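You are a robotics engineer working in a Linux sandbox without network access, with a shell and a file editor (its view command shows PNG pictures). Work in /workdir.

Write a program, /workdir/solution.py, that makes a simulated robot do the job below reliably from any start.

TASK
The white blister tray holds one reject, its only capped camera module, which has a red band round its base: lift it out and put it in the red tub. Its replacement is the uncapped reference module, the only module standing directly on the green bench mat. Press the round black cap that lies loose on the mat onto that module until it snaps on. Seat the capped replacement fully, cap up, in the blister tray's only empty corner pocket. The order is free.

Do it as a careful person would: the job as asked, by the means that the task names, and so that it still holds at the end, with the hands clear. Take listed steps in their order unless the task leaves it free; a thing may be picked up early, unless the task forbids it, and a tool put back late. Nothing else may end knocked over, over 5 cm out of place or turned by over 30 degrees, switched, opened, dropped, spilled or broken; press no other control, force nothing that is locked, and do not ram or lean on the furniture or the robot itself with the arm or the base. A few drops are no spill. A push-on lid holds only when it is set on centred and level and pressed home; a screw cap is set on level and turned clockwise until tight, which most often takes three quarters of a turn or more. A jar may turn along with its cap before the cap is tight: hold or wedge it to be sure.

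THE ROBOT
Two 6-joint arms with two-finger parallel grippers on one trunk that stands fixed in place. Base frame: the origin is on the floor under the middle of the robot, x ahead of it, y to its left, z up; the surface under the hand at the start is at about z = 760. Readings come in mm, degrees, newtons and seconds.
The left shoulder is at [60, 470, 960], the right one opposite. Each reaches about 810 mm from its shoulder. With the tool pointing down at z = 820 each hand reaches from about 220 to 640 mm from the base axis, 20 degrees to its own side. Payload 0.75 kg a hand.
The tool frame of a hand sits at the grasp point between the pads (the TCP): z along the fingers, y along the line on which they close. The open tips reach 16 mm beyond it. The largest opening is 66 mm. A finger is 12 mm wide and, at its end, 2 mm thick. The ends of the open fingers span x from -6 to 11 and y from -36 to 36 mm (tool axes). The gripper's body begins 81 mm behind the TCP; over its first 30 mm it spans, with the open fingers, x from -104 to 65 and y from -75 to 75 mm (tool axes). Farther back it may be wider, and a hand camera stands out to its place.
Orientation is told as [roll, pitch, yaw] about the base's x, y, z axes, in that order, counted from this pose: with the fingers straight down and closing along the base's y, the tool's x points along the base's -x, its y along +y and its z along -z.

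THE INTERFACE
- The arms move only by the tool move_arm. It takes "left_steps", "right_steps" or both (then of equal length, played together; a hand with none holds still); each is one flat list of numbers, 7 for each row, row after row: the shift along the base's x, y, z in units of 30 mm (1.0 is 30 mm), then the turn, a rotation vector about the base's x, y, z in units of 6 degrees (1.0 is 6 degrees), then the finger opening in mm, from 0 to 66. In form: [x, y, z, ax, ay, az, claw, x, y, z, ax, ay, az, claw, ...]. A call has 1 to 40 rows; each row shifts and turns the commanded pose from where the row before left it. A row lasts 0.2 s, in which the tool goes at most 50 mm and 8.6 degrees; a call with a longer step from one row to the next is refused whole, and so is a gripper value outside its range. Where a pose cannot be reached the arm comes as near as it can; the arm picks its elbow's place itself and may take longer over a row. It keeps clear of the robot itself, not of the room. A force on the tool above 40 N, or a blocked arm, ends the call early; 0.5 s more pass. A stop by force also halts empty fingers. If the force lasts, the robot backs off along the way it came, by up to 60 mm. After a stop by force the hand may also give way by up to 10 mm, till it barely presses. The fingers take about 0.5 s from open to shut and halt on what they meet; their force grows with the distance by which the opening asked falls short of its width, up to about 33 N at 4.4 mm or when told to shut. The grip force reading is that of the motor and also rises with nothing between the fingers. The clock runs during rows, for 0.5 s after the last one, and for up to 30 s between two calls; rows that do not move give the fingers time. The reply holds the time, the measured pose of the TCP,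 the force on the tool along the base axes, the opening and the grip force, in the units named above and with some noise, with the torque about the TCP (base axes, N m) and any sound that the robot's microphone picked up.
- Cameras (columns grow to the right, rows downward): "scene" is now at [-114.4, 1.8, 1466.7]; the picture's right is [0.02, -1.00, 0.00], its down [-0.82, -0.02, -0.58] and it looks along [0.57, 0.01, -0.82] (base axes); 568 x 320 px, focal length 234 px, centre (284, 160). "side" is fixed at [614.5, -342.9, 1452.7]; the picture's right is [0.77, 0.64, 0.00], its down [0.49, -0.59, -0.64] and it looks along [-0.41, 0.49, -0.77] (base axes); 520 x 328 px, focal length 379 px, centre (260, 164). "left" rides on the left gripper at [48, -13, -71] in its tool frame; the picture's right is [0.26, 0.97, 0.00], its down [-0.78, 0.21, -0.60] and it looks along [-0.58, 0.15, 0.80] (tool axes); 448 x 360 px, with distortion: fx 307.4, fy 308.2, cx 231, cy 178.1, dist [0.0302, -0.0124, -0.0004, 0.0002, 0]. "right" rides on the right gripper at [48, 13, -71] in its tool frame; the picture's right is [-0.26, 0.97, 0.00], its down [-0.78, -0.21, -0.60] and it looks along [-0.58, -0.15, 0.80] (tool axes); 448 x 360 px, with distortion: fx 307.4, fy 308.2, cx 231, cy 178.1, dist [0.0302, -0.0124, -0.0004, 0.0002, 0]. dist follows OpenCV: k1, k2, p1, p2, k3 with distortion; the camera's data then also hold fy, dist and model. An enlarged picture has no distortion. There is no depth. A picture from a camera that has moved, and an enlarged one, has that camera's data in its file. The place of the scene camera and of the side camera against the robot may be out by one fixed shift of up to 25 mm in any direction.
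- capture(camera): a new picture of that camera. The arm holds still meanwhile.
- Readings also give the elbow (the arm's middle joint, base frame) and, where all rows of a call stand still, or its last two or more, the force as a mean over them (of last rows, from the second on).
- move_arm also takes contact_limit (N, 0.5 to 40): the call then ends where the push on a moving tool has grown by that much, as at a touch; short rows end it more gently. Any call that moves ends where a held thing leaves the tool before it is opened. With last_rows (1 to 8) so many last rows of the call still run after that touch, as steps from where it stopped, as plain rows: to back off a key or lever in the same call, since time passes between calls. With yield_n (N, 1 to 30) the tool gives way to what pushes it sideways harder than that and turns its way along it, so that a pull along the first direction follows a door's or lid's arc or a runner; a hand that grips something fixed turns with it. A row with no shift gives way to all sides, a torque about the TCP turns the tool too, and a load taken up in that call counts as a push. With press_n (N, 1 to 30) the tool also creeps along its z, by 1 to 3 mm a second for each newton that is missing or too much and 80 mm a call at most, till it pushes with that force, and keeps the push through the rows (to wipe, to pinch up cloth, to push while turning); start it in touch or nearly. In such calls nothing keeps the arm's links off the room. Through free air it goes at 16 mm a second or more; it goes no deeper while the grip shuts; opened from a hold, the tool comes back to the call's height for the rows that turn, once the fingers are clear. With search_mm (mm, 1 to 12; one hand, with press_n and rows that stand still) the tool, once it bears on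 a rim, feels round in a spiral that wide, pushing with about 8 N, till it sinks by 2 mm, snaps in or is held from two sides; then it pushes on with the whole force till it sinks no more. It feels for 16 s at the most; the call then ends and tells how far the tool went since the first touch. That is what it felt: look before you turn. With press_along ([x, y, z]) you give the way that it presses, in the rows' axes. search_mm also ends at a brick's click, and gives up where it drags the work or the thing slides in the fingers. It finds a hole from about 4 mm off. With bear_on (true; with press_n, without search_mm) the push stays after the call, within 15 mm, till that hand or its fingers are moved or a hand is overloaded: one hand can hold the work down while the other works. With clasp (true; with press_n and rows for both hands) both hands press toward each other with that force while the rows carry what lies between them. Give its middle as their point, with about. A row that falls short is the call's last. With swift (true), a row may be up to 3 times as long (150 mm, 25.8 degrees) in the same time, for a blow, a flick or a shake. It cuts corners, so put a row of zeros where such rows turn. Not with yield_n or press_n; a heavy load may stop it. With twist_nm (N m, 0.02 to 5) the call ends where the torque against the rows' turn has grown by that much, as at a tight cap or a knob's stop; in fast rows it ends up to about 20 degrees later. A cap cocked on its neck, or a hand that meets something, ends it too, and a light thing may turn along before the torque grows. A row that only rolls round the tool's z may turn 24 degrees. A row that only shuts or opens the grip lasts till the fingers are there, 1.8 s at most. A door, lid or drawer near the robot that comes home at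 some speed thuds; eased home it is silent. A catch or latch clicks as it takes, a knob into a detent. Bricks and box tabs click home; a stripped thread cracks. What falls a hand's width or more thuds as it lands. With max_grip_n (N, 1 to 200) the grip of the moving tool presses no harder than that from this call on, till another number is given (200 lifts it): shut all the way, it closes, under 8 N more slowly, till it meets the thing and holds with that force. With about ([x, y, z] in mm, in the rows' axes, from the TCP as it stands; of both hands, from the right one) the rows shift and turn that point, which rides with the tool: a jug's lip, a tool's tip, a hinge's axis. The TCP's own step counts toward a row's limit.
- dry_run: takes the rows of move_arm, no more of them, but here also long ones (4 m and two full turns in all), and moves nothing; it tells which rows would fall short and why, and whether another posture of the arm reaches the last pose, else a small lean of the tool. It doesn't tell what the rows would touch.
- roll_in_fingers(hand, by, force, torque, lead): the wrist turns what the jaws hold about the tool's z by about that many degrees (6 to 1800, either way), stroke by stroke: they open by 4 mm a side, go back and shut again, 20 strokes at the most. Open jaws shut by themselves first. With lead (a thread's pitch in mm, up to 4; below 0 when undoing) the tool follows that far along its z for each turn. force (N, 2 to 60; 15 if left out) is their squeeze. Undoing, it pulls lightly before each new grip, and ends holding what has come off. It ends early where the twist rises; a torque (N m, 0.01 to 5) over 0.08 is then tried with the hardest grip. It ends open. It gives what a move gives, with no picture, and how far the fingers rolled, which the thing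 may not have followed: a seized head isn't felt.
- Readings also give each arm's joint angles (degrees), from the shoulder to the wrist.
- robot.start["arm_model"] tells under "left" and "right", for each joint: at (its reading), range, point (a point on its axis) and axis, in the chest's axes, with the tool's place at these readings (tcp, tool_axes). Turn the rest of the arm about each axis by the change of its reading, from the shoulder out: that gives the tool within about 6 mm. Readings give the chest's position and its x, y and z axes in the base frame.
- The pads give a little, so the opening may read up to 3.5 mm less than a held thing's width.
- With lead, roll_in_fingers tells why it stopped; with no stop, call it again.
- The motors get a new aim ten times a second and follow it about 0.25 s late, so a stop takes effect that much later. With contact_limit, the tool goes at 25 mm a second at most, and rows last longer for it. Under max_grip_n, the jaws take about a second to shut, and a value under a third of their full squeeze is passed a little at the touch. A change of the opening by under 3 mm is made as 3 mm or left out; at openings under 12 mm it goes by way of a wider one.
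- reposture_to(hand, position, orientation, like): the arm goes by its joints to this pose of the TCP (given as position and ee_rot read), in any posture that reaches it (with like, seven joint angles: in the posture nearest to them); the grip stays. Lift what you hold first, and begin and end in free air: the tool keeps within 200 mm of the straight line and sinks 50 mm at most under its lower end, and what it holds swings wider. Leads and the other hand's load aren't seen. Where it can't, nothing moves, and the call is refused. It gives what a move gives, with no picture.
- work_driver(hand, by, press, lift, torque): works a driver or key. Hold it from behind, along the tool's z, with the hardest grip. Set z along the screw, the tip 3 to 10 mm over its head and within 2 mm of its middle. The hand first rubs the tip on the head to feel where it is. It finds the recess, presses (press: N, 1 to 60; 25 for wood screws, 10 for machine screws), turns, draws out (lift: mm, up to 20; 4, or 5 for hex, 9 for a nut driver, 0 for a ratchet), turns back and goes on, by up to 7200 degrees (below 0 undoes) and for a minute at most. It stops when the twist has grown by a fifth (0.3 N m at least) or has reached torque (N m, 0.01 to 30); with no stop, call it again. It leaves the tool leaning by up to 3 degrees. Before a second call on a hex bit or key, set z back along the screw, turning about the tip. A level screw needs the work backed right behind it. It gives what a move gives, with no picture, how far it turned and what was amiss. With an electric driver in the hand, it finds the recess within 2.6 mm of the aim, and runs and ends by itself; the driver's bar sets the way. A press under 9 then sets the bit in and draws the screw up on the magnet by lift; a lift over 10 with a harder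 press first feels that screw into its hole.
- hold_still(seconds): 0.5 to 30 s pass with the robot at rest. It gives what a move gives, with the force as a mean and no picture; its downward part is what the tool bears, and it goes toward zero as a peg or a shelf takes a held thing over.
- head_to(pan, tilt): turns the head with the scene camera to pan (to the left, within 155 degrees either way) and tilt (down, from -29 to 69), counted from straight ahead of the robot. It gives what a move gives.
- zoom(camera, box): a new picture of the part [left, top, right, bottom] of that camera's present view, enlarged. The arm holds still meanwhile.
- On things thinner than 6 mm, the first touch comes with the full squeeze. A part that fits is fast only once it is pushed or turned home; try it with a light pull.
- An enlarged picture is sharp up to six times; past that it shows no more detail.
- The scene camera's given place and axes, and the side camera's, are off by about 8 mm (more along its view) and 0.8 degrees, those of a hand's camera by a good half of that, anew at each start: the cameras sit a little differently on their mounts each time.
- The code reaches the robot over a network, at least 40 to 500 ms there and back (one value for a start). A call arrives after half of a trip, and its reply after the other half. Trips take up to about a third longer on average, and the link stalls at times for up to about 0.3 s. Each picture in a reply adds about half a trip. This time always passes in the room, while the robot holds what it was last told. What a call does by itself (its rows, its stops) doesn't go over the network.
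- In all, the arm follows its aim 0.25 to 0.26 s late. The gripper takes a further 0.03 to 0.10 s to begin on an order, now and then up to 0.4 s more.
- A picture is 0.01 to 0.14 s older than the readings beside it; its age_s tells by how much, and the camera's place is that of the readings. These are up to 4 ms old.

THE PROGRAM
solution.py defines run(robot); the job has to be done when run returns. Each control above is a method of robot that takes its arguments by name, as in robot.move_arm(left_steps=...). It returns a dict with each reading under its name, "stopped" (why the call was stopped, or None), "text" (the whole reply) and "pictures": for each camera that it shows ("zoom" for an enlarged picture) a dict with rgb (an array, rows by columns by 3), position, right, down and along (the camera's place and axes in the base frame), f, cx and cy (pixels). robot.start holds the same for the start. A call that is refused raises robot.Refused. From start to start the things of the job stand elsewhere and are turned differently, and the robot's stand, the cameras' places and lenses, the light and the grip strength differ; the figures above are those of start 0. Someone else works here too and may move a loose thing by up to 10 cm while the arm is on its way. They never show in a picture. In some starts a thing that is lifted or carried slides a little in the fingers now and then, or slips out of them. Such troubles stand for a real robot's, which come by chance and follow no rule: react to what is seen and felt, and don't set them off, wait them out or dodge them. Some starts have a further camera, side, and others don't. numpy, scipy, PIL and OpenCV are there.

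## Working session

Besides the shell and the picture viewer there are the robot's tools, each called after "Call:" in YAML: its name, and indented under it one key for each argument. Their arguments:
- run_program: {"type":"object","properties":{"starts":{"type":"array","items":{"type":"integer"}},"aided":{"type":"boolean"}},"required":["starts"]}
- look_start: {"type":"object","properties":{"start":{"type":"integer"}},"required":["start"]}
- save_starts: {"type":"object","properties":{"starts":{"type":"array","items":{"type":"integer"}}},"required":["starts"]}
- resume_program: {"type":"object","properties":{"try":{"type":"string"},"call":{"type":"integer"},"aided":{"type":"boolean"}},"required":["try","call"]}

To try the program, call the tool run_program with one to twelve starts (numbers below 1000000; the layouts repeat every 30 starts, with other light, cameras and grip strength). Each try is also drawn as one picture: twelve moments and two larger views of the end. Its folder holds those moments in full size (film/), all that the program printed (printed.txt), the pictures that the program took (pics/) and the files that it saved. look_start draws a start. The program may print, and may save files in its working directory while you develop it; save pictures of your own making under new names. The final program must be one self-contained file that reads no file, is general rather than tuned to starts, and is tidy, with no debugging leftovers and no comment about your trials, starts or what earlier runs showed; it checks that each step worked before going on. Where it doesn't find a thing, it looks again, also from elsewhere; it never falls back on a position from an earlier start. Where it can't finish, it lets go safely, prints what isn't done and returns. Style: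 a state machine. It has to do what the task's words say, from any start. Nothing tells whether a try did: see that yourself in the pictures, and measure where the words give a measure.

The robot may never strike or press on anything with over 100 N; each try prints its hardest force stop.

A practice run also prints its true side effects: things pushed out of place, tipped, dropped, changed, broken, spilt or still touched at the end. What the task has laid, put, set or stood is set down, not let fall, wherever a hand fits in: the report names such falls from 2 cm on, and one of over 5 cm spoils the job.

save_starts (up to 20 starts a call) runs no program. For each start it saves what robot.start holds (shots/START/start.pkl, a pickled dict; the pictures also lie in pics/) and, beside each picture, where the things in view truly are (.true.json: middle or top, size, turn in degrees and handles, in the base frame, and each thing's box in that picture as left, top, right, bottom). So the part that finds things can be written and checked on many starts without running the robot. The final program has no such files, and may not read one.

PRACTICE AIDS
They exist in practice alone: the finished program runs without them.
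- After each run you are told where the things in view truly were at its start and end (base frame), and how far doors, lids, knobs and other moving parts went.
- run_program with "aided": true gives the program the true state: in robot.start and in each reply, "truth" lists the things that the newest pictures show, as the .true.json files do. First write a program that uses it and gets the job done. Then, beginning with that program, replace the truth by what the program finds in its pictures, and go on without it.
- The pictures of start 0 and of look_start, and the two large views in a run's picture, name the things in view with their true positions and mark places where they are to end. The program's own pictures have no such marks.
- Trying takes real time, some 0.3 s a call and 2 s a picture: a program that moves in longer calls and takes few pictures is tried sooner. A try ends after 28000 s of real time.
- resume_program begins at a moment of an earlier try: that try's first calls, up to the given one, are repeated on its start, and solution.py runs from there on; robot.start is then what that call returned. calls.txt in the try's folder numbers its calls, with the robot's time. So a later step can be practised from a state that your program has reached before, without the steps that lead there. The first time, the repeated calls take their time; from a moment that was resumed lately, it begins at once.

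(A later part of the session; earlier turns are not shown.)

```bash
cd /workdir; cat src/70_hand.py src/80_plan.py
```

```text
# ---------------------------------------------------------------------------
# What a hand can do
# ---------------------------------------------------------------------------

CARRY_HEIGHT = 46.0         # of a load's underside above the mat
APPROACH_OPENING = 38.0
HALF_TIP = 5.08             # half the width of a fingertip
LIGHT_GRIP, HOLDING_GRIP, HARDEST_GRIP = 5.0, 12.0, 200.0
ENTRY_DEPTH = 3.4           # of the first, gentle step into a mouth
ENTRY_ATTEMPTS = 9
CAP_LEAN = 8.0              # degrees, as the cap goes over the module's barrel


@dataclass
class Stance:
    """How the tool stands at a place on the bench."""
    place: np.ndarray
    yaw: float
    tilt: float

    @property
    def axes(self):
        return tool_pose(self.yaw, self.tilt)


@dataclass
class Load:
    """What a hand holds, and how things stood as it took hold."""
    shape: Shape
    pose: Pose          # from the hand's camera
    stance: Stance
    axes: np.ndarray    # of the tool
    level: np.ndarray   # the part's axis, which is the mat's normal if it stood upright
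    ground: float       # the height of its lowest point
    grip: np.ndarray    # the point between the fingers, in the part's axes


def is_within(part, mouth, depth, lean=9.0):
    """Whether a part has gone into a mouth by that depth, and leans no more than so many degrees."""
    x, y, z = mouth.to_local(part.origin)
    return z < -depth and math.hypot(x, y) < 3.5 and angle_between(part.up, mouth.up) < lean


def grip_height(shape, pose):
    """Where along its axis a part is gripped: near the end that is uppermost. A module that lies
    on its side is taken by its base, since it rolls upright most easily about that."""
    if shape is CAP:
        return 2.8 if pose.up[2] < -0.35 else 4.7
    return 5.2 if pose.up[2] < 0.22 else shape.height - 6.3


class Hand(Arm):
    """An arm that steers by its camera. Its poses are as read from the motors, so they are
    a little off, but the fingers and the things that they go to are off alike."""

    def __init__(self, robot, side):
        super().__init__(robot, side)
        self.sign = 1 if side == "left" else -1
        self.calibrated = False
        self.shift = np.zeros(3)    # from where the survey has a thing to where this hand sees it
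        self.load = None

    # Places and ways

    @property
    def camera(self):
        return self.camera_at(self.tool).pose

    @property
    def held(self):
        return self.camera.carry(self.load.pose)

    def reach(self, point):
        return flat_distance(point, self.kin.shoulder)

    def bearing(self, point):
        return math.degrees(math.atan2(*(point - self.kin.shoulder)[1::-1]))

    def slant(self, point):
        """The way in for each mm of descent, along which none of the big joints turns back."""
        return yawed(self.bearing(point)) @ np.array([0.45, 0.2, -1.0])

    def park(self):
        """Goes out of the head camera's sight, and unwinds the wrist if it has flipped over."""
        yaw = -25 * self.sign
        rest = Pose((250, 380 * self.sign, 980), tool_pose(yaw, 0))
        if abs(self.q[3]) > 100:
            self.rise(max(0.0, BENCH_Z + 150 - self.tool.origin[2]))
            self.read(self.robot.reposture_to(hand=self.side, position=rest.origin.tolist(), orientation=[0, 0, yaw],
                                              like=self.robot.start[self.side + "_joint angles"]))
            self.command = self.q.copy()
        if np.linalg.norm(rest.origin - self.tool.origin) > 35:
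            self.go(rest, within=30, pace=35)

    def rise(self, height):
        self.go(self.tool.moved(UP * height), within=12, pace=12)

    def face(self, point, axes, distance):
        """Goes to where the camera has the point in view, clear of the fingers."""
        camera = self.camera_at(Pose((0, 0, 0), axes)).pose
        sight = unit(camera.carry(self.fingers).to_world(TIP + (18, 0, 0)) - camera.origin)
        self.go(Pose(point - camera.origin - sight * distance, axes), within=12)

    def turned_to(self, stance):
        """The tool's axes for a stance, and the axis that the load then has."""
        spin = stance.axes @ self.load.stance.axes.T
        return spin @ self.load.axes, spin @ self.load.level

    def over(self, point, axes, height):
        """The tool's pose that has the load's underside at a height above the ground at a point."""
        load = Pose((0, 0, 0), axes).carry(self.tool.relative(self.held))
        return Pose(at_height(point, self.load.ground + height) - self.load.shape.underside(load), axes)

    def hover(self, point, axes, short):
        """Carries the load, low over the bench, to so many mm short of a point."""
        self.go(self.over(point - yawed(self.bearing(point)) @ (short, 10, 0), axes, CARRY_HEIGHT), within=8, pace=16)

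    def aimed(self, handle, target, turning):
        """The tool's pose that brings a handle, which rides with it, onto a target."""
        spin = swing(handle.up, target.up) if turning else np.eye(3)
        return Pose(target.origin + spin @ (self.tool.origin - handle.origin), spin @ self.tool.axes)

    def close_in(self, handle, target, measure, heights):
        """Brings a handle down the slant toward a target, through the heights. `measure` looks
        afresh and gives both their poses; the last ones are returned."""
        way = self.slant(target.origin)
        self.go(self.aimed(handle, target, True).moved(-way * 40))
        self.go(self.aimed(*measure(), True).moved(-way * 29), within=8, pace=8)
        for height in heights:
            self.advance(self.aimed(*measure(), False).origin - way * height)
        return measure()

    # Seeing

    def past_hand(self, view):
        """The picture less what the fingers and their load cover."""
        fingers = view.pose.carry(self.fingers)
        solids = [fingers.to_world(corners) for corners in finger_solids(self.width)]
        if self.load:
            solids.append(view.pose.carry(self.load.pose).to_world(self.load.shape.hull * (1.08, 1.08, 1)))
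        return view.without(solids)

    def wide_view(self):
        """A whole picture from the hand. The first good one also tells where the fingers truly are."""
        view = self.look()
        if not self.calibrated:
            fingers, share = fit_fingers(view, view.pose.carry(self.mount), self.width)
            print(self.side, "fingers", round(share, 2), self.mount.relative(view.pose.relative(fingers)).origin)  #dbg
            if share > 0.7:
                self.fingers, self.calibrated = view.pose.relative(fingers), True
        return self.past_hand(view)

    def seek(self, place, axes, finder, name, short=26):
        """Looks at a place of the survey, then round it, until the finder has a pose."""
        expected = place + self.shift
        outward = yawed(self.bearing(place))[:, 0]
        for distance, beyond in ((230, 0), (290, -70), (290, 70)):
            try:
                if self.load:
                    self.hover(expected, axes, short - beyond / 3)
                else:
                    self.face(expected + UP * 8 + outward * beyond, axes, distance)
            except OutOfReach:
                continue
            view = self.wide_view()
            found = finder(view, expected) if self.calibrated else None
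            if found is not None:
                return found
        raise OutOfSight(f"the {self.side} hand does not see the {name}")

    def spot_tray(self, view, tray, place):
        """The tray as this hand sees it, or None; the shift is noted for a place on it."""
        pose, share = find_tray(view, tray.moved(self.shift), 60, 3.0)
        print("  tray", pose.origin, pose.up, recounted.scores, round(share, 2))  #dbg
        if share < 0.58:
            return None
        self.note_shift(place, pose.to_world(tray.to_local(place)))
        return pose

    def seek_part(self, shape, thing, axes, survey, up=UP):
        """The pose of a part at or near a thing of the survey. An empty hand finds it however it lies."""
        at_tray, in_tub = survey.at_tray(thing.foot, 20), thing.seen and survey.in_tub(thing.foot)

        def finder(view, expected):
            if at_tray:
                tray = self.spot_tray(view, survey.tray, thing.foot)
                if tray is None:
                    return None
                spots, level = [tray.to_world(survey.tray.to_local(thing.foot)) + UP * 12], tray.axes
            else:
                ground, level = Ground(view, expected + UP * 8, 60 if in_tub else 150), swing(UP, up)
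                spots = [spot for spot in ground.small_things(in_tub) if not survey.at_tray(spot - self.shift, -5)]
                spots.sort(key=lambda spot: flat_distance(spot, expected) - 80 * ground.is_solid(spot))
            for spot in spots[:3]:
                near = self.past_hand(self.look(spot, 33))
                pose = find_standing(near, shape, spot, level)
                if pose is None and not self.load:
                    pose = find_fallen(near, shape, spot, at_tray)
                if pose is not None:
                    return pose
            return None

        pose = self.seek(thing.foot, axes, finder, shape.name)
        if thing.shape and stands(pose) and not at_tray:
            self.note_shift(thing.foot, shape.underside(pose))
        return pose

    def seek_tub(self, tub, axes):
        """The tub's foot. Where it is not as the survey had it, a second look has to agree."""
        def finder(view, expected):
            return find_tub(view, Pose(at_height(expected, self.load.ground), tub.axes), 130, 6.0)

        for _ in range(4):
            seen = self.seek(tub.origin, axes, finder, "tub", 48)
            if flat_distance(seen.origin, tub.origin + self.shift) < 18:
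                return seen
            tub = Pose(seen.origin - self.shift, yawed(seen.yaw))
        raise OutOfSight("the looks at the tub do not agree")

    def note_shift(self, surveyed, seen):
        if flat_distance(surveyed + self.shift, seen) < 50:
            self.shift = seen - surveyed

    def see_load(self, view=None):
        """Fits an upright load again, since it may slide in the fingers."""
        view = view or self.look(self.held.to_world(self.load.shape.middle), 26)
        pose = track(view, self.load.shape.standing, view.pose.carry(self.load.pose), 3.0, (-7, 0, 7))
        if pose is None:
            raise OutOfSight(f"the {self.load.shape.name} is not seen in the {self.side} hand")
        self.load.pose = view.pose.relative(pose)
        return pose

    def bears_module(self):
        """Whether the reference module hangs under the cap that is held; the load is noted accordingly."""
        view = self.look(self.held.to_world(UP * (self.load.shape.height - 14)), 28)
        top = self.see_load(view).carry(Pose(UP * self.load.shape.height))
        module = top.carry(Pose(-UP * CAPPED.height))
        share = fit_edges(view, seen_by(view, band_edges), module, (1.0, 0.7, 0.5), 0.3, 1.0, 6.0)[1]
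        print("  band", round(share, 2), "grip", self.fingers.relative(view.pose.relative(top.carry(Pose(-UP * CAP.height)))).origin, round(angle_between(top.up, self.load.level)), self.width)  #dbg
        self.load.shape = REPLACEMENT if share > 0.35 else CAP
        self.load.pose = view.pose.relative(top.carry(Pose(-UP * self.load.shape.height)))
        return self.load.shape is REPLACEMENT

    # Taking and leaving

    def take(self, shape, pose, stance, sunk):
        """Takes hold of a part, which may be sunk in a pocket by so many mm, and lifts it."""
        upright, grip = stands(pose), Pose(UP * grip_height(shape, pose))
        room = (pose.to_world(grip.origin) - shape.underside(pose))[2] - sunk - 0.5
        room, tilt = min(room, 4.7 if abs(pose.up[2]) > 0.9 else 7.0), math.radians(abs(stance.tilt))
        overlap = max(1.0, (room - HALF_TIP * math.sin(tilt)) / math.cos(tilt))
        x, _, z = stance.axes.T @ (UP if upright else pose.up)
        pinch = Pose(TIP - UP * overlap, turn((0, math.atan2(x, z), 0)))

        def poses():
            return self.camera.carry(self.fingers).carry(pinch), pose.carry(grip)

        def measure():
            nonlocal pose
            view = self.look(pose.to_world(shape.middle), 30)
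            if upright:
                pose = track(view, shape.standing, pose, 2.0)
            else:
                pose = track(self.past_hand(view), shape.edges_for(pose), pose, 4.0, least=0.38)
            if pose is None:
                raise OutOfSight(f"the {shape.name} is no longer where it was")
            print("  take", self.camera.carry(self.fingers).to_local(pose.carry(grip).origin) - pinch.origin, pose.up, track.share)  #dbg
            return poses()

        self.opening = APPROACH_OPENING
        handle, target = self.close_in(*poses(), measure, (20, 10))
        for _ in range(2):
            self.advance(self.aimed(handle, target, False).origin)
            handle, target = measure()
            miss = np.abs(self.tool.axes.T @ (target.origin - handle.origin))
            if (miss < (2.5, 4, 1.5)).all() or miss.max() > 7:
                break
        if not (miss < (4, 5, 3.5)).all():
            raise Setback(f"the fingers do not get round the {shape.name}")
        ground = shape.underside(pose)[2]
        load = Load(shape, self.camera.relative(pose), stance, self.tool.axes, pose.up, ground, grip.origin)
        self.set_opening(0, max_grip_n=HOLDING_GRIP)
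        self.set_opening(0)
        self.load = load
        self.check_hold()
        self.rise(CARRY_HEIGHT)
        self.check_hold()

    def check_hold(self):
        if not 17 < self.width < 29:
            raise Setback(f"the {self.side} fingers are {self.width:.0f} mm apart, which is no part's width")

    def lower_until_borne(self, up, most):
        """Goes down in short steps until the tool no longer follows. Tells whether it came to rest."""
        last_step, least_push = np.inf, np.inf
        for _ in range(int(most / 3.5) + 2):
            before = self.tool.origin[2]
            self.sink(-up * 3.5)
            step, push = before - self.tool.origin[2], self.force[2]
            print("  lower", round(step, 1), self.force)  #dbg
            if step + last_step < 3.2 or (step < 2.8 and push > least_push + 3.2):
                return True
            last_step, least_push = step, min(least_push, push)
        return False

    def roll_upright(self):
        """Rolls a load that rests on its edge over on to its foot. It pivots between the fingers."""
        part = self.held
        way, hull = -unit(part.up * (1, 1, 0)), (self.load.shape.hull - self.load.grip) @ part.axes.T
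        angles = np.radians(np.arange(0, angle_between(part.up, UP) - 15, 12))
        heights = np.array([-(hull @ turn(np.cross(UP, way) * angle).T)[:, 2].min() for angle in angles])
        shifts = np.outer(np.cumsum(heights) * math.radians(12) * 1.4, way) + np.outer(heights - heights[0] - 3, UP)
        print("  roll", round(angle_between(part.up, UP)), way, heights)  #dbg
        self.set_opening(0, max_grip_n=LIGHT_GRIP)
        self.travel([self.tool.moved(shift) for shift in shifts], 4)

    def set_down(self, point, axes, upright):
        """Sets the load on the mat or on the tub's floor, whose height is known roughly."""
        goal, way = self.over(point, axes, 0), self.slant(point)
        self.go(goal.moved(-way * CARRY_HEIGHT), within=8, pace=16)
        self.travel([goal.moved(-way * 24)], 8)
        self.advance(goal.origin - way * 9)
        if self.tool.origin[2] > goal.origin[2] + 18:
            raise Setback("something is in the way where the load was to be set down")
        if not self.lower_until_borne(UP, 40):
            raise Setback("nothing bears the load where it was to be set down")
        if upright and angle_between(self.held.up, UP) > 35:
            self.roll_upright()
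        self.let_go()

    def let_go(self):
        self.load = None
        self.set_opening(APPROACH_OPENING)
        self.rise(CARRY_HEIGHT + 12)

    # Fitting together

    def enter(self, measure, aim, lean):
        """Leads the load a little way into a mouth, so gently that a miss does no harm. Its leading edge
        is raised by `lean` degrees. Returns by how much the tool missed its last step, or None if it
        was not lined up for that step."""
        def leaning():
            load, mouth = measure()
            back = turn(unit(np.cross(UP, self.slant(mouth.origin))) * math.radians(lean))
            return Pose(load.origin, back @ load.axes), mouth

        load, mouth = self.close_in(*leaning(), leaning, (20, 11, 5))
        gap = mouth.origin + aim - load.origin
        height = -gap @ mouth.up
        outward, sideways, _ = yawed(self.bearing(mouth.origin)).T @ (gap + height * mouth.up) / max(height, 1.0)
        if not (0.05 < outward < 0.95 and -0.1 < sideways < 0.65):
            return None
        goal = self.tool.origin + gap * (1 + ENTRY_DEPTH / max(height, 1.0))
        self.advance(goal)
        return self.tool.origin - goal

    def insert(self, measure, go_home, lean):
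        """Tries again and again to enter a mouth and to go home in it, and tells whether that worked.
        `measure` gives the poses of the load and of the mouth."""
        for attempt in range(ENTRY_ATTEMPTS):
            miss = self.enter(measure, yawed(137.5 * attempt)[:, 0] * 0.2 * math.sqrt(attempt), lean)
            if miss is not None and miss[2] < 1.8:
                with contextlib.suppress(OutOfSight):
                    load, mouth = measure()
                    if is_within(load, mouth, 0.8, 9 + lean) and go_home(load, mouth):
                        return True
            self.rise(26)
        return False

    def push(self, way, forces):
        """Presses along a way with one force after the other until something snaps, then eases off."""
        self.set_opening(0, max_grip_n=HARDEST_GRIP)
        start, rest = self.q.copy(), self.command.copy()
        for force in forces:
            self.play(list(np.linspace(self.command, self.lean(rest + self.q - start, way * force), 4)[[1, 2, 3, 3]]))
            print("  push", force, self.tool.origin, self.force, self.cap_sound)  #dbg
            if self.cap_sound == "snap":
                break
        self.play(list(np.linspace(self.command, self.q, 6)[1:]))


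# ---------------------------------------------------------------------------
# Choosing the hand and its stance
# ---------------------------------------------------------------------------

TILTS = range(12, 41, 4)                        # for fitting parts together
YAW_OFFSETS = (0, -15, 15, -30, 30, -45, 45, -60, 60)
LEANS = range(-26, 31, 8)                       # for moving and turning parts
WIDE_OFFSETS = (0, -30, 30, -60, 60, -90, 90)
MOST_RIGHTING = 54.0                            # degrees by the wrist; the rest is done by rolling
EASY_COST, CRAMPED_COST = 4.0, 18.0

FINGER_POINTS = np.concatenate([np.linspace(corners[k], corners[k + 4], 12)
                                for corners in finger_solids(APPROACH_OPENING) for k in range(4)])
SIGHT_POINTS = np.linspace(TIP + (14, 0, 6), (48, 0, -71), 12)
BODY_POINTS = np.array([(x, y, -81) for x in (-104, -62, -20, 22, 65) for y in range(-75, 76, 30)]
                       + [(62, y, -58) for y in (-30, 0, 30)])


@dataclass
class Route:
    """Which hand carries a part, and how it stands at both ends."""
    cost: float = np.inf
    hand: Hand = None
    start: Stance = None
    end: Stance = None


def cheapest(routes):
    return min(routes, key=lambda route: route.cost, default=Route())


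def strain(hand, stance):
    """How awkward a stance is for the arm: near full stretch, or with the wrist nearly straight or at its stop."""
    bearing = hand.bearing(stance.place)
    base = hand.kin.home[0] + hand.kin.axes[0, 2] * (bearing - hand.bearing(hand.kin.tcp))
    cost = 0.0
    for height in (20, 90):
        pose = Pose(stance.place + UP * height - stance.axes @ TIP, stance.axes)
        q = hand.kin.inverse(pose, (base, 35, 100, 0, 45, stance.yaw - bearing))
        if q is None or q[4] < 6 or (q < hand.kin.low + 8).any() or (q > hand.kin.high - 8).any():
            return np.inf
        cost += (max(0.0, 62 - q[2]) / 12) ** 2 + (max(0.0, 18 - q[4]) / 8) ** 2
    return cost


def crowding(stance, obstacles, survey):
    """How near the hand comes to the obstacles, and how low its body hangs over other things on the bench."""
    points = (np.concatenate([BODY_POINTS, FINGER_POINTS, SIGHT_POINTS]) - TIP) @ stance.axes.T + stance.place + UP * 4
    body = points[:len(BODY_POINTS)]
    cost = (np.max(BENCH_Z + 105 - body[survey.over_clutter(body), 2], initial=0.0) / 14) ** 2
    for box, size, height in obstacles:
        local = box.to_local(points)
        gaps = np.c_[np.abs(local[:, :2]) - size / 2, local[:, 2] - height]
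        gap, body_gap = gaps.max(1).min(), (gaps[:len(body)] - (15, 15, 0)).max(1).min()
        cost += (max(0.0, 10 - gap) / 8) ** 2 + 8 * (gap < 0.5) + (max(0.0, 20 - body_gap) / 6) ** 2
    return cost


def best_stance(hand, places, tilt, survey):
    """Cost and stance for working at the first of the places with that tilt."""
    obstacles, best = survey.obstacles(*places), (np.inf, None)
    for offset in YAW_OFFSETS:
        stance = Stance(places[0], hand.bearing(places[0]) + offset, tilt)
        cost = (offset / 30) ** 2 + crowding(stance, obstacles, survey)
        if cost < best[0]:
            best = min(best, (cost + strain(hand, stance), stance), key=lambda choice: choice[0])
    return best


def upright_route(hands, start, end, survey):
    """The easiest way for one hand to carry a part upright and to fit it at the end."""
    routes = []
    for hand, tilt in itertools.product(hands, TILTS):
        if max(hand.reach(start), hand.reach(end)) < 740:
            first_cost, first = best_stance(hand, [start], tilt, survey)
            last_cost, last = best_stance(hand, [end, start], tilt, survey)
            routes.append(Route(first_cost + last_cost + ((tilt - 20) / 12) ** 2, hand, first, last))
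    return cheapest(routes)


def free_route(hand, start, up, ends, survey, righting):
    """The easiest way to take a part whose axis is `up` and to leave it at one of the ends.
    `righting` is the cost of each degree by which it then leans more than it need."""
    def rated(places, offsets):
        obstacles = survey.obstacles(*places)
        for offset, tilt in itertools.product(offsets, LEANS):
            stance = Stance(places[0], hand.bearing(places[0]) + offset, tilt)
            cost = (offset / 70) ** 2 + ((tilt - 16) / 40) ** 2
            yield cost + crowding(stance, obstacles, survey) + strain(hand, stance), offset, stance

    offsets, unavoidable = WIDE_OFFSETS, max(0.0, angle_between(up, UP) - MOST_RIGHTING)
    if math.hypot(up[0], up[1]) > 0.26:
        heading = math.degrees(math.atan2(up[1], up[0])) - hand.bearing(start)
        offsets = [offset for offset in (wrapped(heading), wrapped(heading + 180)) if abs(offset) < 135]
    lasts = [last for end in ends for last in rated([end, start], WIDE_OFFSETS)]
    routes = []
    for first_cost, first_offset, first in rated([start], offsets):
        lean = math.degrees(math.atan2(up @ yawed(first.yaw)[:, 0], up[2])) + first.tilt
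        for last_cost, last_offset, last in lasts:
            if abs(last_offset - first_offset) <= 95:
                excess = max(0.0, abs(wrapped(lean - last.tilt)) - unavoidable)
                routes.append(Route(first_cost + last_cost + righting * excess, hand, first, last))
    return cheapest(routes)


def handy_spots(hands, start, survey):
    """A few free spots that the hands reach with ease, not far from the start."""
    def effort(spot):
        return max(abs(hand.reach(spot) - 470) for hand in hands) + 0.15 * flat_distance(spot, start)

    return sorted(survey.free_spots(), key=effort)[:12:4]


def route_aside(hand, start, up, survey):
    """The way to stand a part on open ground, as nearly upright as the hand can turn it."""
    return free_route(hand, start, up, handy_spots([hand], start, survey), survey, 0.25)


def nearest(hands, place):
    return min(hands, key=lambda hand: hand.reach(place))


def plan_route(hands, start, end, survey):
    """The route to the end, or to a free spot from where it is reached more easily. Tells which of the two it is."""
    best = direct = upright_route(hands, start, end, survey)
    total, giver, taker = direct.cost, nearest(hands, start), nearest(hands, end)
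    for spot in handy_spots([giver, taker], start, survey) if direct.cost > EASY_COST else ():
        first = free_route(giver, start, UP, [spot], survey, 0.25)
        cost = first.cost + upright_route(hands, spot, end, survey).cost + 3
        if cost < total:
            best, total = first, cost
    return best, best is direct
```

```bash
cd /workdir; cat src/90_job.py src/60_survey.py
```

```text
# ---------------------------------------------------------------------------
# The job
# ---------------------------------------------------------------------------

class State(enum.Enum):
    SURVEY = enum.auto()
    PICK_UP = enum.auto()
    PRESS_CAP = enum.auto()
    SEAT = enum.auto()
    DISCARD = enum.auto()
    SET_ASIDE = enum.auto()
    RECOVER = enum.auto()
    LET_GO = enum.auto()
    FINISH = enum.auto()
    DONE = enum.auto()


AFTER_SETBACK = {State.SURVEY: State.SURVEY, State.RECOVER: State.LET_GO, State.LET_GO: State.SURVEY}
MOST_SURVEYS = 28
UNREADABLE = (ValueError, IndexError, cv2.error)    # from a picture that shows nothing of what is fitted to it


class Job:
    """Caps the replacement, seats it and discards the reject. Every carry starts from a new survey,
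    which also shows whether the one before has worked."""

    def __init__(self, robot):
        self.robot = robot
        self.troubles = (Setback, robot.Refused, *UNREADABLE)
        self.hands = [Hand(robot, side) for side in ("left", "right")]
        self.survey = self.first_survey = None
        self.surveys = self.blind_surveys = 0
        self.goal_pocket = self.reject_pocket = self.module = None
        self.shape = self.thing = self.route = self.delivery = None
        self.lost_at, self.searched = None, []
        self.snapped = self.seated = self.discarded = False

    @property
    def hand(self):
        return self.route.hand

    def run(self):
        steps = {State.SURVEY: self.look_over, State.PICK_UP: self.pick_up, State.PRESS_CAP: self.press_cap,
                 State.SEAT: self.seat, State.DISCARD: self.discard, State.SET_ASIDE: self.set_aside,
                 State.RECOVER: self.recover, State.LET_GO: self.let_go, State.FINISH: self.finish}
        state = State.SURVEY
        while state is not State.DONE:
            print(f"== {state.name} t={max(h.reply['time'] for h in self.hands):.0f}"); self.robot.tag = state.name  #dbg
            try:
                state = steps[state]()
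            except self.troubles as trouble:
                if isinstance(trouble, UNREADABLE): print(traceback.format_exc())  #dbg
                print(f"{state.name}: {trouble}")
                self.blind_surveys += state is State.SURVEY
                state = AFTER_SETBACK.get(state, State.RECOVER)

    # Looking over the bench and choosing the next carry

    def look_over(self):
        self.surveys += 1
        if self.surveys > MOST_SURVEYS:
            return State.FINISH
        for hand in self.hands:
            if hand.cap_sound == "pop" and not self.seated:
                self.snapped, self.lost_at = False, at_height(hand.tool.origin - hand.shift, BENCH_Z)
            hand.cap_sound = None
            hand.park()
        aim = HEAD_AIMS[self.blind_surveys % len(HEAD_AIMS)]
        self.survey = survey = Survey(self.robot, aim, [CAPPED] if self.snapped else [CAP, MODULE], self.first_survey)
        if self.first_survey is None:
            self.read_tray()
        if not self.snapped:
            return self.plan_capping()
        self.discarded = (survey.pockets.is_empty(self.reject_pocket) and (self.seated or self.discarded)
                          and any(survey.in_tub(thing.foot) for thing in survey.things))
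        if self.discarded or not self.seated:
            self.seated = survey.shows_seated(self.goal_pocket)
        if not self.seated:
            return self.plan_seating()
        return State.FINISH if self.discarded else self.plan_discarding()

    def read_tray(self):
        """Notes the empty corner pocket and the reject's pocket."""
        pockets = self.survey.pockets
        corners = [corner for corner in itertools.product((0, ROWS - 1), (0, COLUMNS - 1)) if pockets.is_empty(corner)]
        filled = [pocket for pocket in np.ndindex(ROWS, COLUMNS) if not pockets.is_empty(pocket)]
        filled.sort(key=pockets.cap_grey, reverse=True)
        print("  greys", [round(float(pockets.cap_grey(p)), 2) for p in filled[:3]])  #dbg
        capped = next((pocket for pocket in filled[:3] if self.survey.shows_seated(pocket)), None)
        if len(corners) != 1 or capped is None:
            raise OutOfSight("the tray does not show one empty corner and a capped module")
        self.first_survey, self.goal_pocket, self.reject_pocket = self.survey, corners[0], capped

    def whereabouts(self, shape, things):
        """The likeliest place of a part that a hand has not yet searched in vain."""
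        known = [thing for thing in things if thing.shape is shape]
        unclear = [thing for thing in things if thing.shape is None]
        guesses = [self.survey.tub.origin] if self.survey.tub and not self.discarded else []
        if self.lost_at is not None:
            unclear.sort(key=lambda thing: flat_distance(thing.foot, self.lost_at))
            guesses.insert(0, self.lost_at)
        for thing in known + unclear + [Thing(place, seen=False) for place in guesses]:
            if all(flat_distance(thing.foot, place) > 15 for place in self.searched):
                return thing
        self.searched = []
        raise OutOfSight(f"the {shape.name} is not in sight")

    def plan_capping(self):
        things = self.survey.things
        module = next((thing for thing in things if thing.shape is MODULE), None)
        if module is None and self.lost_at is not None and self.module:
            module = self.module    # the cap may lie on it or in front of it
        elif module is None:
            return self.clear_away(self.whereabouts(MODULE, things))
        elif self.lost_at is None and self.is_cramped(module.foot):
            return self.clear_away(module)
        self.module = module
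        return self.carry(CAP, self.whereabouts(CAP, things), module.foot, State.PRESS_CAP)

    def is_cramped(self, place):
        return upright_route(self.hands, place, place, self.survey).cost > CRAMPED_COST

    def plan_seating(self):
        survey = self.survey
        things = [thing for thing in survey.things if not (self.discarded and survey.in_tub(thing.foot))]
        return self.carry(CAPPED, self.whereabouts(CAPPED, things), survey.pocket_floor(self.goal_pocket), State.SEAT)

    def plan_discarding(self):
        survey = self.survey
        if survey.tub is None:
            raise OutOfSight("the tub is not in sight")
        replacement = survey.pocket_floor(self.goal_pocket)
        things = [thing for thing in survey.things if flat_distance(thing.foot, replacement) > 22]
        if not survey.pockets.is_empty(self.reject_pocket):
            things.insert(0, Thing(survey.pocket_floor(self.reject_pocket), CAPPED))
        return self.carry(CAPPED, self.whereabouts(CAPPED, things), survey.tub.origin, State.DISCARD)

    def clear_away(self, module):
        """Plans to stand the uncapped module on open ground, where it can be capped."""
        self.shape, self.thing = MODULE, module
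        self.follow(route_aside(nearest(self.hands, module.foot), module.foot, UP, self.survey), State.SET_ASIDE)
        return State.PICK_UP

    def carry(self, shape, thing, end, delivery):
        self.shape, self.thing = shape, thing
        route, direct = plan_route(self.hands, thing.foot, end, self.survey)
        self.follow(route, delivery if direct else State.SET_ASIDE)
        return State.PICK_UP

    def follow(self, route, delivery):
        if route.cost == np.inf:
            self.searched.append(self.thing.foot)
            raise Setback(f"no hand can carry the {self.shape.name} from {np.round(self.thing.foot)}")
        self.route, self.delivery = route, delivery
        print("route", route.hand.side, round(route.cost, 1), delivery.name, [(round(route.hand.reach(s.place)), round(s.yaw - route.hand.bearing(s.place)), s.tilt) for s in (route.start, route.end)])  #dbg

    # Carrying

    def pick_up(self):
        self.searched.append(self.thing.foot)
        pose, place = self.locate(self.thing)
        if not stands(pose) or flat_distance(place, self.thing.foot) > 25:
            pose, place = self.approach_anew(pose, at_height(place, BENCH_Z))
        self.searched = []
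        sunk = np.clip(self.survey.tray.origin[2] - place[2], 0, POCKET_DEPTH) if self.survey.at_tray(place) else 0.0
        self.hand.take(self.shape, pose, self.route.start, sunk)
        self.lost_at = None
        if self.delivery in (State.PRESS_CAP, State.SEAT) and self.hand.bears_module() != self.snapped:
            self.snapped = not self.snapped
            raise Setback("the cap is fast on the module" if self.snapped else "the cap has come off the module")
        return self.delivery

    def locate(self, thing):
        """The part's pose as the hand sees it, and the place of its underside in the survey."""
        self.hand.opening = FULL_OPENING
        pose = self.hand.seek_part(self.shape, thing, self.route.start.axes, self.survey)
        place = self.shape.underside(pose) - self.hand.shift
        if flat_distance(place, self.survey.pocket_floor(self.goal_pocket if self.seated else self.reject_pocket)) < 8:
            raise OutOfSight(f"what the hand sees is not the {self.shape.name} that it seeks")
        return pose, place

    def approach_anew(self, pose, place):
        """Plans afresh for a part that has fallen over or stands elsewhere, and locates it again from there."""
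        hand, end, survey = self.hand, self.route.end.place, self.survey
        if self.delivery is State.DISCARD:
            route = free_route(hand, place, pose.up, [end], survey, 0.0)
        else:
            route = upright_route([hand], place, end, survey) if stands(pose) else Route()
        if route.cost < 2 * EASY_COST:
            self.follow(route, self.delivery)
        else:
            self.follow(cheapest(route_aside(either, place, pose.up, survey) for either in self.hands), State.SET_ASIDE)
        if self.hand is not hand:
            hand.park()
        second_pose, second_place = self.locate(Thing(place))
        if angle_between(pose.up, second_pose.up) > 30 or flat_distance(place, second_place) > 40:
            raise Setback(f"two looks at the {self.shape.name} do not agree")
        return second_pose, second_place

    def press_cap(self):
        hand = self.hand
        axes, up = hand.turned_to(self.route.end)
        module, level = hand.seek_part(MODULE, self.module, axes, self.survey, up), swing(UP, up)
        frame = yawed(hand.bearing(module.origin))  #dbg

        def measure():
            nonlocal module
            apart = np.linalg.norm(hand.held.origin - module.origin)
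            view = hand.look((hand.held.origin + module.origin) / 2 + UP * 5, 22 + 0.28 * apart)
            cap = hand.see_load(view)
            seen = track(hand.past_hand(view), module_edges, Pose(module.origin, level), 0.5)
            if seen is None:
                raise OutOfSight("the module is no longer where it was")
            module = seen
            print("  press", frame.T @ level @ module.to_local(cap.origin), frame.T @ (cap.up - module.up), track.share, self.robot.rel())  #dbg
            return cap, module.carry(Pose(UP * MODULE_HEIGHT))

        def go_home(cap, top):
            deeper = cap.origin - top.up * (top.to_local(cap.origin)[2] + 5.5)
            hand.travel([hand.aimed(cap, Pose(deeper, top.axes), True)], 5)
            return is_within(*measure(), 3.0)

        hand.set_opening(0, max_grip_n=HARDEST_GRIP)
        if not hand.insert(measure, go_home, CAP_LEAN):
            raise Setback("the cap does not go over the module")
        hand.push(-module.up, (3, 6, 9, 12, 15))
        self.snapped = hand.cap_sound == "snap"
        if not self.snapped:
            print("PRESS_CAP: the cap was not heard to snap on")
            self.lost_at = self.module.foot
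        hand.let_go()
        return State.SURVEY

    def seat(self):
        hand, surveyed, place = self.hand, self.survey.tray, self.route.end.place
        axes, _ = hand.turned_to(self.route.end)
        tray = hand.seek(place, axes, lambda view, _: hand.spot_tray(view, surveyed, place), "tray", 38)
        frame = yawed(hand.bearing(place))  #dbg

        def measure():
            nonlocal tray
            module = hand.see_load()
            seen = track_tray(hand.past_hand(hand.look()), tray)
            if seen is None:
                raise OutOfSight("the tray is no longer where it was")
            tray = seen
            print("  seat", frame.T @ tray.axes @ tray.carry(Pose(pocket_centre(*self.goal_pocket))).to_local(module.origin), frame.T @ (module.up - tray.up), track.share, self.robot.rel("fourth end pocket", "reference module"))  #dbg
            return module, tray.carry(Pose(pocket_centre(*self.goal_pocket)))

        def go_home(_, pocket):
            hand.lower_until_borne(pocket.up, POCKET_DEPTH + 2)
            return is_within(*measure(), POCKET_DEPTH - 2.5)

        if not hand.insert(measure, go_home, 0.0):
            raise Setback("the replacement does not go into the pocket")
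        hand.push(-tray.up, (3,))
        hand.let_go()
        return State.SURVEY

    def discard(self):
        axes, _ = self.hand.turned_to(self.route.end)
        self.hand.set_down(self.hand.seek_tub(self.survey.tub, axes).origin, axes, upright=False)
        return State.SURVEY

    def set_aside(self):
        axes, _ = self.hand.turned_to(self.route.end)
        self.hand.set_down(self.route.end.place + self.hand.shift, axes, upright=True)
        return State.SURVEY

    # After a setback, and at the end

    def recover(self):
        """Stands what is still held on a free spot of the mat."""
        hand = self.hand
        if hand.load:
            hand.set_opening(0)
        if hand.load and hand.width > 15:
            here, stance = hand.tool.origin - hand.shift, hand.load.stance
            ends = [Stance(spot, hand.bearing(spot) + stance.yaw - hand.bearing(stance.place), stance.tilt)
                    for spot in sorted(self.survey.free_spots(), key=lambda spot: flat_distance(spot, here))[:30]]
            ends.sort(key=lambda end: strain(hand, end) + flat_distance(end.place, here) / 50)
            self.route.end = ends[0] if ends else stance
            hand.rise(max(0.0, CARRY_HEIGHT + hand.load.ground - hand.load.shape.underside(hand.held)[2]))
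            return self.set_aside()
        return State.LET_GO

    def let_go(self):
        """Lowers what may still be held, opens the fingers and lifts them clear."""
        hand = self.hand
        if hand.load:
            self.lost_at = at_height(hand.tool.origin - hand.shift, BENCH_Z)
        if hand.load and hand.width > 15:
            with contextlib.suppress(*self.troubles):
                hand.lower_until_borne(UP, CARRY_HEIGHT + 20)
        if hand.load or hand.tool.origin[2] < BENCH_Z + 100:
            hand.let_go()
        return State.SURVEY

    def finish(self):
        for hand in self.hands:
            with contextlib.suppress(*self.troubles):
                hand.park()
        steps = {"the cap is not snapped onto the replacement": self.snapped,
                 "the replacement is not seated in the corner pocket": self.seated,
                 "the reject is not in the tub": self.discarded}
        left = [step for step, done in steps.items() if not done]
        print("Not done: " + "; ".join(left) if left else "The job is done.")
        return State.DONE


def run(robot):
    Job(robot).run()


# ---------------------------------------------------------------------------
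# The survey with the head camera
# ---------------------------------------------------------------------------

WORK_MIDDLE = np.array([430.0, 30.0, BENCH_Z])
FARTHEST = 650.0
HEAD_AIMS = [(0, 50), (14, 46), (-14, 54)]


@dataclass
class Thing:
    foot: np.ndarray
    shape: Shape = None     # if it is seen to stand upright
    seen: bool = True       # or else it is only a place to look at


def within(box, size, points, margin=0.0):
    return (np.abs(box.to_local(points)[..., :2]) < size / 2 + margin).all(-1)


class Survey:
    """What the head camera shows of the tray, the tub and loose parts of the given shapes,
    with the mat at BENCH_Z."""

    def __init__(self, robot, aim, shapes, first):
        self.robot, self.lift = robot, 0.0
        robot.head_to(pan=aim[0], tilt=aim[1])
        self.whole = View(robot.capture(camera="scene")["pictures"]["scene"])
        self.tray, self.pockets = self.see_tray(first.tray.yaw if first else 0.0)
        area = self.look(WORK_MIDDLE, 240).without([self.tray.to_world(box_corners(TRAY_SIZE + 3, -TRAY_HEIGHT))])
        self.tub = find_tub(area, Pose(WORK_MIDDLE), 330, 0.1)
        self.ground = Ground(area, WORK_MIDDLE + UP * 8, 400)
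        if not self.ground.mat.any():
            raise OutOfSight("the mat is not in sight")
        self.mat_edge = np.percentile(self.ground.points[self.ground.mat][:, 0], 1)
        self.clutter = self.see_clutter()
        spots = [spot for spot in self.ground.small_things()
                 if self.mat_edge < spot[0] < FARTHEST and not self.in_tub(spot) and self.ground.is_solid(spot)]
        self.things = self.identify(spots[:6], shapes)
        self.things += [Thing(at_height(spot, BENCH_Z)) for spot in self.ground.small_things(True) if self.in_tub(spot)]
        for spot in self.pockets.darkened(first.pockets)[:3] if first else ():
            self.things.append(Thing(at_height(spot, BENCH_Z)))
        print("survey", self.tray.origin, self.tub and self.tub.origin, *[f'{t.shape and t.shape.name}{t.foot[:2].round().astype(int)}' for t in self.things])  #dbg

    def look(self, point, radius):
        """An enlarged picture round a point."""
        box = self.whole.box_round(point - UP * self.lift, radius)
        view = View(self.robot.zoom(camera="scene", box=box)["pictures"]["zoom"])
        return view.placed(view.pose.moved(UP * self.lift))

    def see_tray(self, usual_yaw):
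        """The tray's top and its picture. Its size also tells how high the camera truly is."""
        top, whole = WORK_MIDDLE + UP * TRAY_HEIGHT, self.whole
        for _ in range(3):
            rough, _ = rough_tray(whole, top, 340, range(-90, 90, 6))
            view = self.look(rough.origin, 175)
            for yaw in (rough.yaw, rough.yaw + 90):
                yaw = usual_yaw + (yaw - usual_yaw + 90) % 180 - 90
                tray, share = find_tray(view, Pose(rough.origin, yawed(yaw)), 70, 0.3)
                if share > 0.7:
                    self.lift = top[2] - tray.origin[2]
                    return Pose(at_height(tray.origin, top[2]), yawed(tray.yaw)), TrayPicture(view, tray)
            whole = whole.without([rough.to_world(box_corners(TRAY_SIZE * 0.8, 0))])
        raise OutOfSight("the blister tray is not in sight")

    def see_clutter(self):
        """Where other things stand on the bench."""
        points = self.ground.points
        other = (self.ground.share(self.ground.mat, 20) < 0.15) & (points[..., 0] > self.mat_edge + 60)
        return other & ~self.at_tray(points, 20) & ~self.in_tub(points, 30)

    def identify(self, spots, shapes):
        """The things at the spots. Each shape in turn goes to the one that it fits best."""
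        things, views = [Thing(at_height(spot, BENCH_Z)) for spot in spots], [self.look(spot, 30) for spot in spots]
        for shape in shapes:
            fits = [(k, *fit_part(view, shape.standing, Pose(spot - shape.middle), 9, 0, 0.3))
                    for k, (spot, view) in enumerate(zip(spots, views)) if things[k].shape is None]
            k, pose, share = max(fits, key=lambda fit: fit[2], default=(0, None, 0.0))
            print("  identify", shape.name, [(spots[f[0]][:2], round(f[2], 2)) for f in fits])  #dbg
            if share > (0.45 if shape is MODULE else 0.62):
                things[k] = Thing(slid_to_height(views[k], pose.origin, BENCH_Z), shape)
        return things

    def shows_seated(self, pocket):
        """Whether a capped module stands on the floor of a pocket."""
        if self.pockets.is_empty(pocket):
            return False
        floor = self.pocket_floor(pocket)
        view = self.look(floor + UP * 18, 30)
        pose, share = fit_part(view, CAPPED.standing, Pose(floor), 6, 0, 0.3)
        top = slid_to_height(view, pose.to_world(UP * CAPPED.height), floor[2] + CAPPED.height)
        print("  seated?", pocket, round(share, 2), top - floor)  #dbg
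        return share > 0.55 and flat_distance(top, floor) < 3.5

    def pocket_floor(self, pocket):
        return self.tray.to_world(pocket_centre(*pocket) - UP * POCKET_DEPTH)

    def at_tray(self, points, margin=0.0):
        return within(self.tray, TRAY_SIZE, points, margin)

    def in_tub(self, points, margin=0.0):
        return within(self.tub, TUB_SIZE, points, margin) if self.tub else np.zeros(points.shape[:-1], bool)

    def over_clutter(self, points):
        cells = ((points - self.ground.points[0, 0])[:, :2] / self.ground.step).astype(int)
        return self.clutter[tuple(np.clip(cells, 0, len(self.clutter) - 1).T)]

    def obstacles(self, *places):
        """Boxes (pose of the foot, size, height) round all but the things at the places, the first of
        which is where the hand is to work."""
        boxes = [(Pose(thing.foot), np.full(2, 24.0), 23.0) for thing in self.things
                 if all(flat_distance(thing.foot, place) > 18 for place in places) and not self.at_tray(thing.foot)]
        if not self.at_tray(places[0]):
            foot = self.tray.moved(-UP * TRAY_HEIGHT)
            boxes += [(foot, TRAY_SIZE, TRAY_HEIGHT), (foot, TRAY_SIZE - 22, CAPPED.height)]
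        for axis, side in itertools.product((0, 1), (-1, 1)) if self.tub else ():
            out = np.eye(3)[axis]
            wall = self.tub.carry(Pose(out * side * TUB_SIZE[axis] / 2))
            boxes.append((wall, np.where(out[:2], 2.0, TUB_SIZE), TUB_HEIGHT))
        return boxes

    def free_spots(self):
        """Places with bare mat all round, well away from the bench's edge."""
        clear = (self.ground.share(self.ground.mat, 55) > 0.985) & (self.ground.points[..., 0] > self.mat_edge + 80)
        return self.ground.points[::14, ::14][clear[::14, ::14]] - UP * 8
```

```bash
cd /workdir; diff src_bak_030/70_hand.py src/70_hand.py; cat tmp/expS.py; cat tmp/expR.py; cat tmp/spy.py
```

```text
7c7
< CARRY_HEIGHT = 46.0
---
> CARRY_HEIGHT = 46.0         # of a load's underside above the mat
11c11
< ENTRY_DEPTH = 3.4
---
> ENTRY_DEPTH = 3.4           # of the first, gentle step into a mouth
13c13
< CAP_LEAN = 8.0
---
> CAP_LEAN = 8.0              # degrees, as the cap goes over the module's barrel
36a37
>     grip: np.ndarray    # the point between the fingers, in the part's axes
46,49c47,51
<     """Where along its axis a part is gripped: near the end that is uppermost."""
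<     if pose.up[2] < -0.35:
<         return 2.8 if shape is CAP else 5.2
<     return 4.7 if shape is CAP else shape.height - 6.3
---
>     """Where along its axis a part is gripped: near the end that is uppermost. A module that lies
>     on its side is taken by its base, since it rolls upright most easily about that."""
>     if shape is CAP:
>         return 2.8 if pose.up[2] < -0.35 else 4.7
>     return 5.2 if pose.up[2] < 0.22 else shape.height - 6.3
143a146
>         """A whole picture from the hand. The first good one also tells where the fingers truly are."""
248,249c251,253
<         room = min(4.7 if abs(pose.up[2]) > 0.9 else 7.0, (pose.to_world(grip.origin) - shape.underside(pose))[2] - sunk - 0.5)
<         tilt = math.radians(abs(stance.tilt))
---
>         room = (pose.to_world(grip.origin) - shape.underside(pose))[2] - sunk - 0.5
>         room, tilt = min(room, 4.7 if abs(pose.up[2]) > 0.9 else 7.0), math.radians(abs(stance.tilt))
>         overlap = max(1.0, (room - HALF_TIP * math.sin(tilt)) / math.cos(tilt))
251c255,258
<         pinch = Pose(TIP - UP * max(1.0, (room - HALF_TIP * math.sin(tilt)) / math.cos(tilt)), turn((0, math.atan2(x, z), 0)))
---
>         pinch = Pose(TIP - UP * overlap, turn((0, math.atan2(x, z), 0)))
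> 
>         def poses():
>             return self.camera.carry(self.fingers).carry(pinch), pose.carry(grip)
263c270
<             return self.camera.carry(self.fingers).carry(pinch), pose.carry(grip)
---
>             return poses()
266c273
<         handle, target = self.close_in(self.camera.carry(self.fingers).carry(pinch), pose.carry(grip), measure, (20, 10))
---
>         handle, target = self.close_in(*poses(), measure, (20, 10))
275c282,283
<         load = Load(shape, self.camera.relative(pose), stance, self.tool.axes, pose.up, shape.underside(pose)[2])
---
>         ground = shape.underside(pose)[2]
>         load = Load(shape, self.camera.relative(pose), stance, self.tool.axes, pose.up, ground, grip.origin)
302,303c310,311
<         part, axle = self.held, self.camera.carry(self.fingers).to_world(TIP - UP * 3)
<         way, hull = -unit(part.up * (1, 1, 0)), part.to_world(self.load.shape.hull) - axle
---
>         part = self.held
>         way, hull = -unit(part.up * (1, 1, 0)), (self.load.shape.hull - self.load.grip) @ part.axes.T
365,366c373
<         """Presses along a way with one force after the other until something snaps, then eases off.
<         Tells whether it heard the snap."""
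---
>         """Presses along a way with one force after the other until something snaps, then eases off."""
368c375
<         start, rest, snapped = self.q.copy(), self.command.copy(), False
---
>         start, rest = self.q.copy(), self.command.copy()
371,373c378,379
<             snapped = "heard: snap" in self.reply["text"]
<             print("  push", force, self.tool.origin, self.force, snapped)  #dbg
<             if snapped:
---
>             print("  push", force, self.tool.origin, self.force, self.cap_sound)  #dbg
>             if self.cap_sound == "snap":
376d381
<         return snapped
import os
_rng=np.random.default_rng(int.from_bytes(os.urandom(4),'little'))
_n=[0]
def _seat2(self):
    _n[0]+=1
    h=self.hand
    if _n[0]>3: h.set_down(self.route.start.place+h.shift,h.load.axes,True);return State.DONE
    sp=[s for s in self.survey.free_spots() if h.reach(s)<640 and -150<s[1]<260 and s[0]<540]
    p=sp[_rng.integers(len(sp))];axes,_=h.turned_to(Stance(p,h.bearing(p),self.route.start.tilt));p=p+h.shift
    print('drop at',p)
    try:
        h.go(h.over(p,axes,46),within=10)
        h.go(h.over(p,turn(yawed(h.bearing(p))[:,0]*_rng.choice([-1,1])*0.9+yawed(h.bearing(p))[:,1]*_rng.uniform(-.4,0))@axes,36),within=10)
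    except OutOfReach: pass
    h.set_opening(45);h.rise(15);h.set_opening(0)
    raise Setback('INJECTED')
Job.seat=_seat2
MOST_SURVEYS=14
import os
_rng=np.random.default_rng(int.from_bytes(os.urandom(4),'little'))
_seat=Job.seat
_n=[0]
def _seat2(self):
    if _n[0]: return _seat(self)
    _n[0]+=1
    h=self.hand;axes,_=h.turned_to(self.route.end)
    f=_rng.uniform(0.2,1.1);p=self.route.start.place*(1-f)+self.route.end.place*f+h.shift
    print('drop at',p)
    try:
        h.go(h.over(p,axes,46),within=10)
        h.go(h.over(p,turn(yawed(h.bearing(p))[:,0]*_rng.choice([-1,1])*0.65+yawed(h.bearing(p))[:,1]*_rng.uniform(-.3,0))@axes,46),within=10)
    except OutOfReach: pass
    h.set_opening(45);h.rise(15);h.set_opening(0)
    raise Setback('INJECTED')
Job.seat=_seat2
import pickle,traceback,time
np.set_printoptions(precision=2,suppress=True,linewidth=200,sign=' ',floatmode='fixed')
_out=open('log.txt','w')
def print(*a,**k):
    _out.write(' '.join(str(x) for x in a)+'\n');_out.flush()
class Spy:
    def __init__(s,robot): s.r=robot;s.start=robot.start;s.T={};s.log=[];s.tag='';s.n=0;s.note(robot.start);s.Refused=robot.Refused
    def note(s,rep):
        tr=rep.get('truth') or []
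        if isinstance(tr,dict): tr=tr['things']
        s.truth=tr
        for t in tr:
            n=t['name'];c=t.get('centre',t.get('top'))
            if n=='round cap' and (c[0]>590 or any(u['name'].startswith('red-') and np.linalg.norm(np.subtract(u['centre'],c))<9 for u in tr)): continue
            if n!='camera module': s.T[n]=np.array(c);s.T[n+' tilt']=t.get('tilt')
    def rel(s,a='reference module',b='round cap'):
        if a in s.T and b in s.T: return f"T{(s.T[b]-s.T[a]).astype(int)} {s.T[a+' tilt']} {s.T[b+' tilt']}"
        return ''
    def __getattr__(s,name):
        def f(**k):
            s.n+=1
            rep=getattr(s.r,name)(**k);s.note(rep)
            for c,p in rep.get('pictures',{}).items(): s.log.append(dict(tag=f"{s.tag} {k.get('camera')}",pic=p,truth=s.truth,n=s.n))
            for l in rep['text'].split('\n'):
                if l.startswith('heard'): print('   !!',s.n,l)
            if rep.get('stopped'): print('   !! stopped',s.n,rep['stopped'])
            return rep
        return f
    def save(s): pickle.dump((None,s.T,s.log),open('data.pkl','wb'))
def run(robot):
    robot=Spy(robot)
    try: Job(robot).run()
    except Exception: print(traceback.format_exc())
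    finally: print('calls',robot.n,'pics',len(robot.log),'cpu',round(time.process_time()));robot.save()
_lo=Job.look_over
def _look_over(self):
    try: return _lo(self)
    finally:
        T=self.robot.T
        print('TRUE',*[f"{k[:3]}{T[k].astype(int)}/{T[k+' tilt']}" for k in ('round cap','reference module','red-banded reject module','reject tub') if k in T])
Job.look_over=_look_over
_sp=Hand.spot_tray
def _spot(self,view,tray,place):
    g=tray.moved(self.shift);self.robot.log[-1]['tray']=(np.packbits(view.hidden>0),g.origin,g.axes)
    return _sp(self,view,tray,place)
Hand.spot_tray=_spot
```

```bash
cd /workdir; grep -n -B14 -A8 "cannot reach" runs/033_start127/log.txt | cut -c1-170 | head -70; grep -n -B8 -A6 "cannot reach" runs/031_start62/log.txt | cut -c1-170 | head -50
```

```text
176-  band 0.66 grip [  4.48   0.45  17.55] 1 25.1
177-== SEAT t=304
178-Traceback (most recent call last):
179-  File "solution.py", line 1677, in run
180-    state = steps[state]()
181-  File "solution.py", line 1950, in _seat2
182-    p=sp[_rng.integers(len(sp))];axes,_=h.turned_to(Stance(p,h.bearing(p),self.route.start.tilt));p=p+h.shift
183-         ~~~~~~~~~~~~~^^^^^^^^^
184-  File "numpy/random/_generator.pyx", line 677, in numpy.random._generator.Generator.integers
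185-  File "numpy/random/_bounded_integers.pyx", line 1334, in numpy.random._bounded_integers._rand_int64
186-ValueError: high <= 0
187-
188-SEAT: high <= 0
189-== RECOVER t=304
190:RECOVER: the right arm cannot reach [ 511.00   42.00  821.00]
191-== LET_GO t=310
192-    snk right [ 0.00  0.00 -3.50] [-0.53  0.60 -2.50] 674
193-  lower 6.0 [-27.50 -26.90   0.30]
194-    snk right [ 0.00  0.00 -3.50] [ 2.60 -0.36  5.40] 674
195-  lower -1.9 [ 7.70  6.90  4.20]
196:LET_GO: the right arm cannot reach [ 510.00   33.00  888.00]
197-== SURVEY t=316
198-   !! stopped 214 stopped in row 3 (right hand): the force on the tool passed its limit at 40 N (the readings are from after the stop); the commanded pose is now the 
199-TRUE rou[ 509   41  777]/0 ref[ 509   41  770]/0 red[ 432 -153  771]/0 rej[ 345   36  777]/0
200-SURVEY: the right arm was stopped: stopped in row 3 (right hand): the force on the tool passed its limit at 40 N (the readings are from after the stop); the commanded
201-== SURVEY t=317
202-  tub [ 343.50   41.54  759.99] 0.94 [0.21, 0.83, 0.42]
203-  identify capped module [(array([ 508.50,   48.50]), 0.8)]
204-  darkened [ 0.00  0.00  0.00  0.00]
234-    adv right [  8.42   2.90 -13.97] [ 1.42  0.66  0.67] 601
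235-    snk right [ 0.00  0.00 -3.50] [-0.85 -0.16  0.10] 602
236-  lower 3.4 [ 2.30  2.20  6.30]
237-    snk right [ 0.00  0.00 -3.50] [ 0.50 -0.06  3.50] 602
238-  lower 0.0 [-16.60 -16.40   6.10]
239-    snk right [ 0.00  0.00 -3.50] [ 2.12  0.03  3.80] 602
240-  lower -0.3 [-9.20 -8.60  9.00]
241-  roll 65 [ 0.72  0.69 -0.00] [ 14.55  15.93  16.75  16.93  16.38]
242:SET_ASIDE: the right arm cannot reach [511.00 -34.00 825.00]
243-== RECOVER t=444
244-== LET_GO t=444
245:LET_GO: the right arm cannot reach [511.00 -34.00 825.00]
246-== SURVEY t=446
247-  tub [339.72 -17.56 759.99] 0.96 [0.13, 0.78, 0.71]
248-  identify capped module [(array([487.50, -37.00]), 0.8)]
249-  darkened [ 0.00  0.00  0.00  0.00]
250-survey [ 568.71 -231.23  771.00] [339.72 -17.56 759.99] capped module[485 -37]
251-route right 0.2 SEAT [(607, 0, 20), (507, 0, 20)]
```

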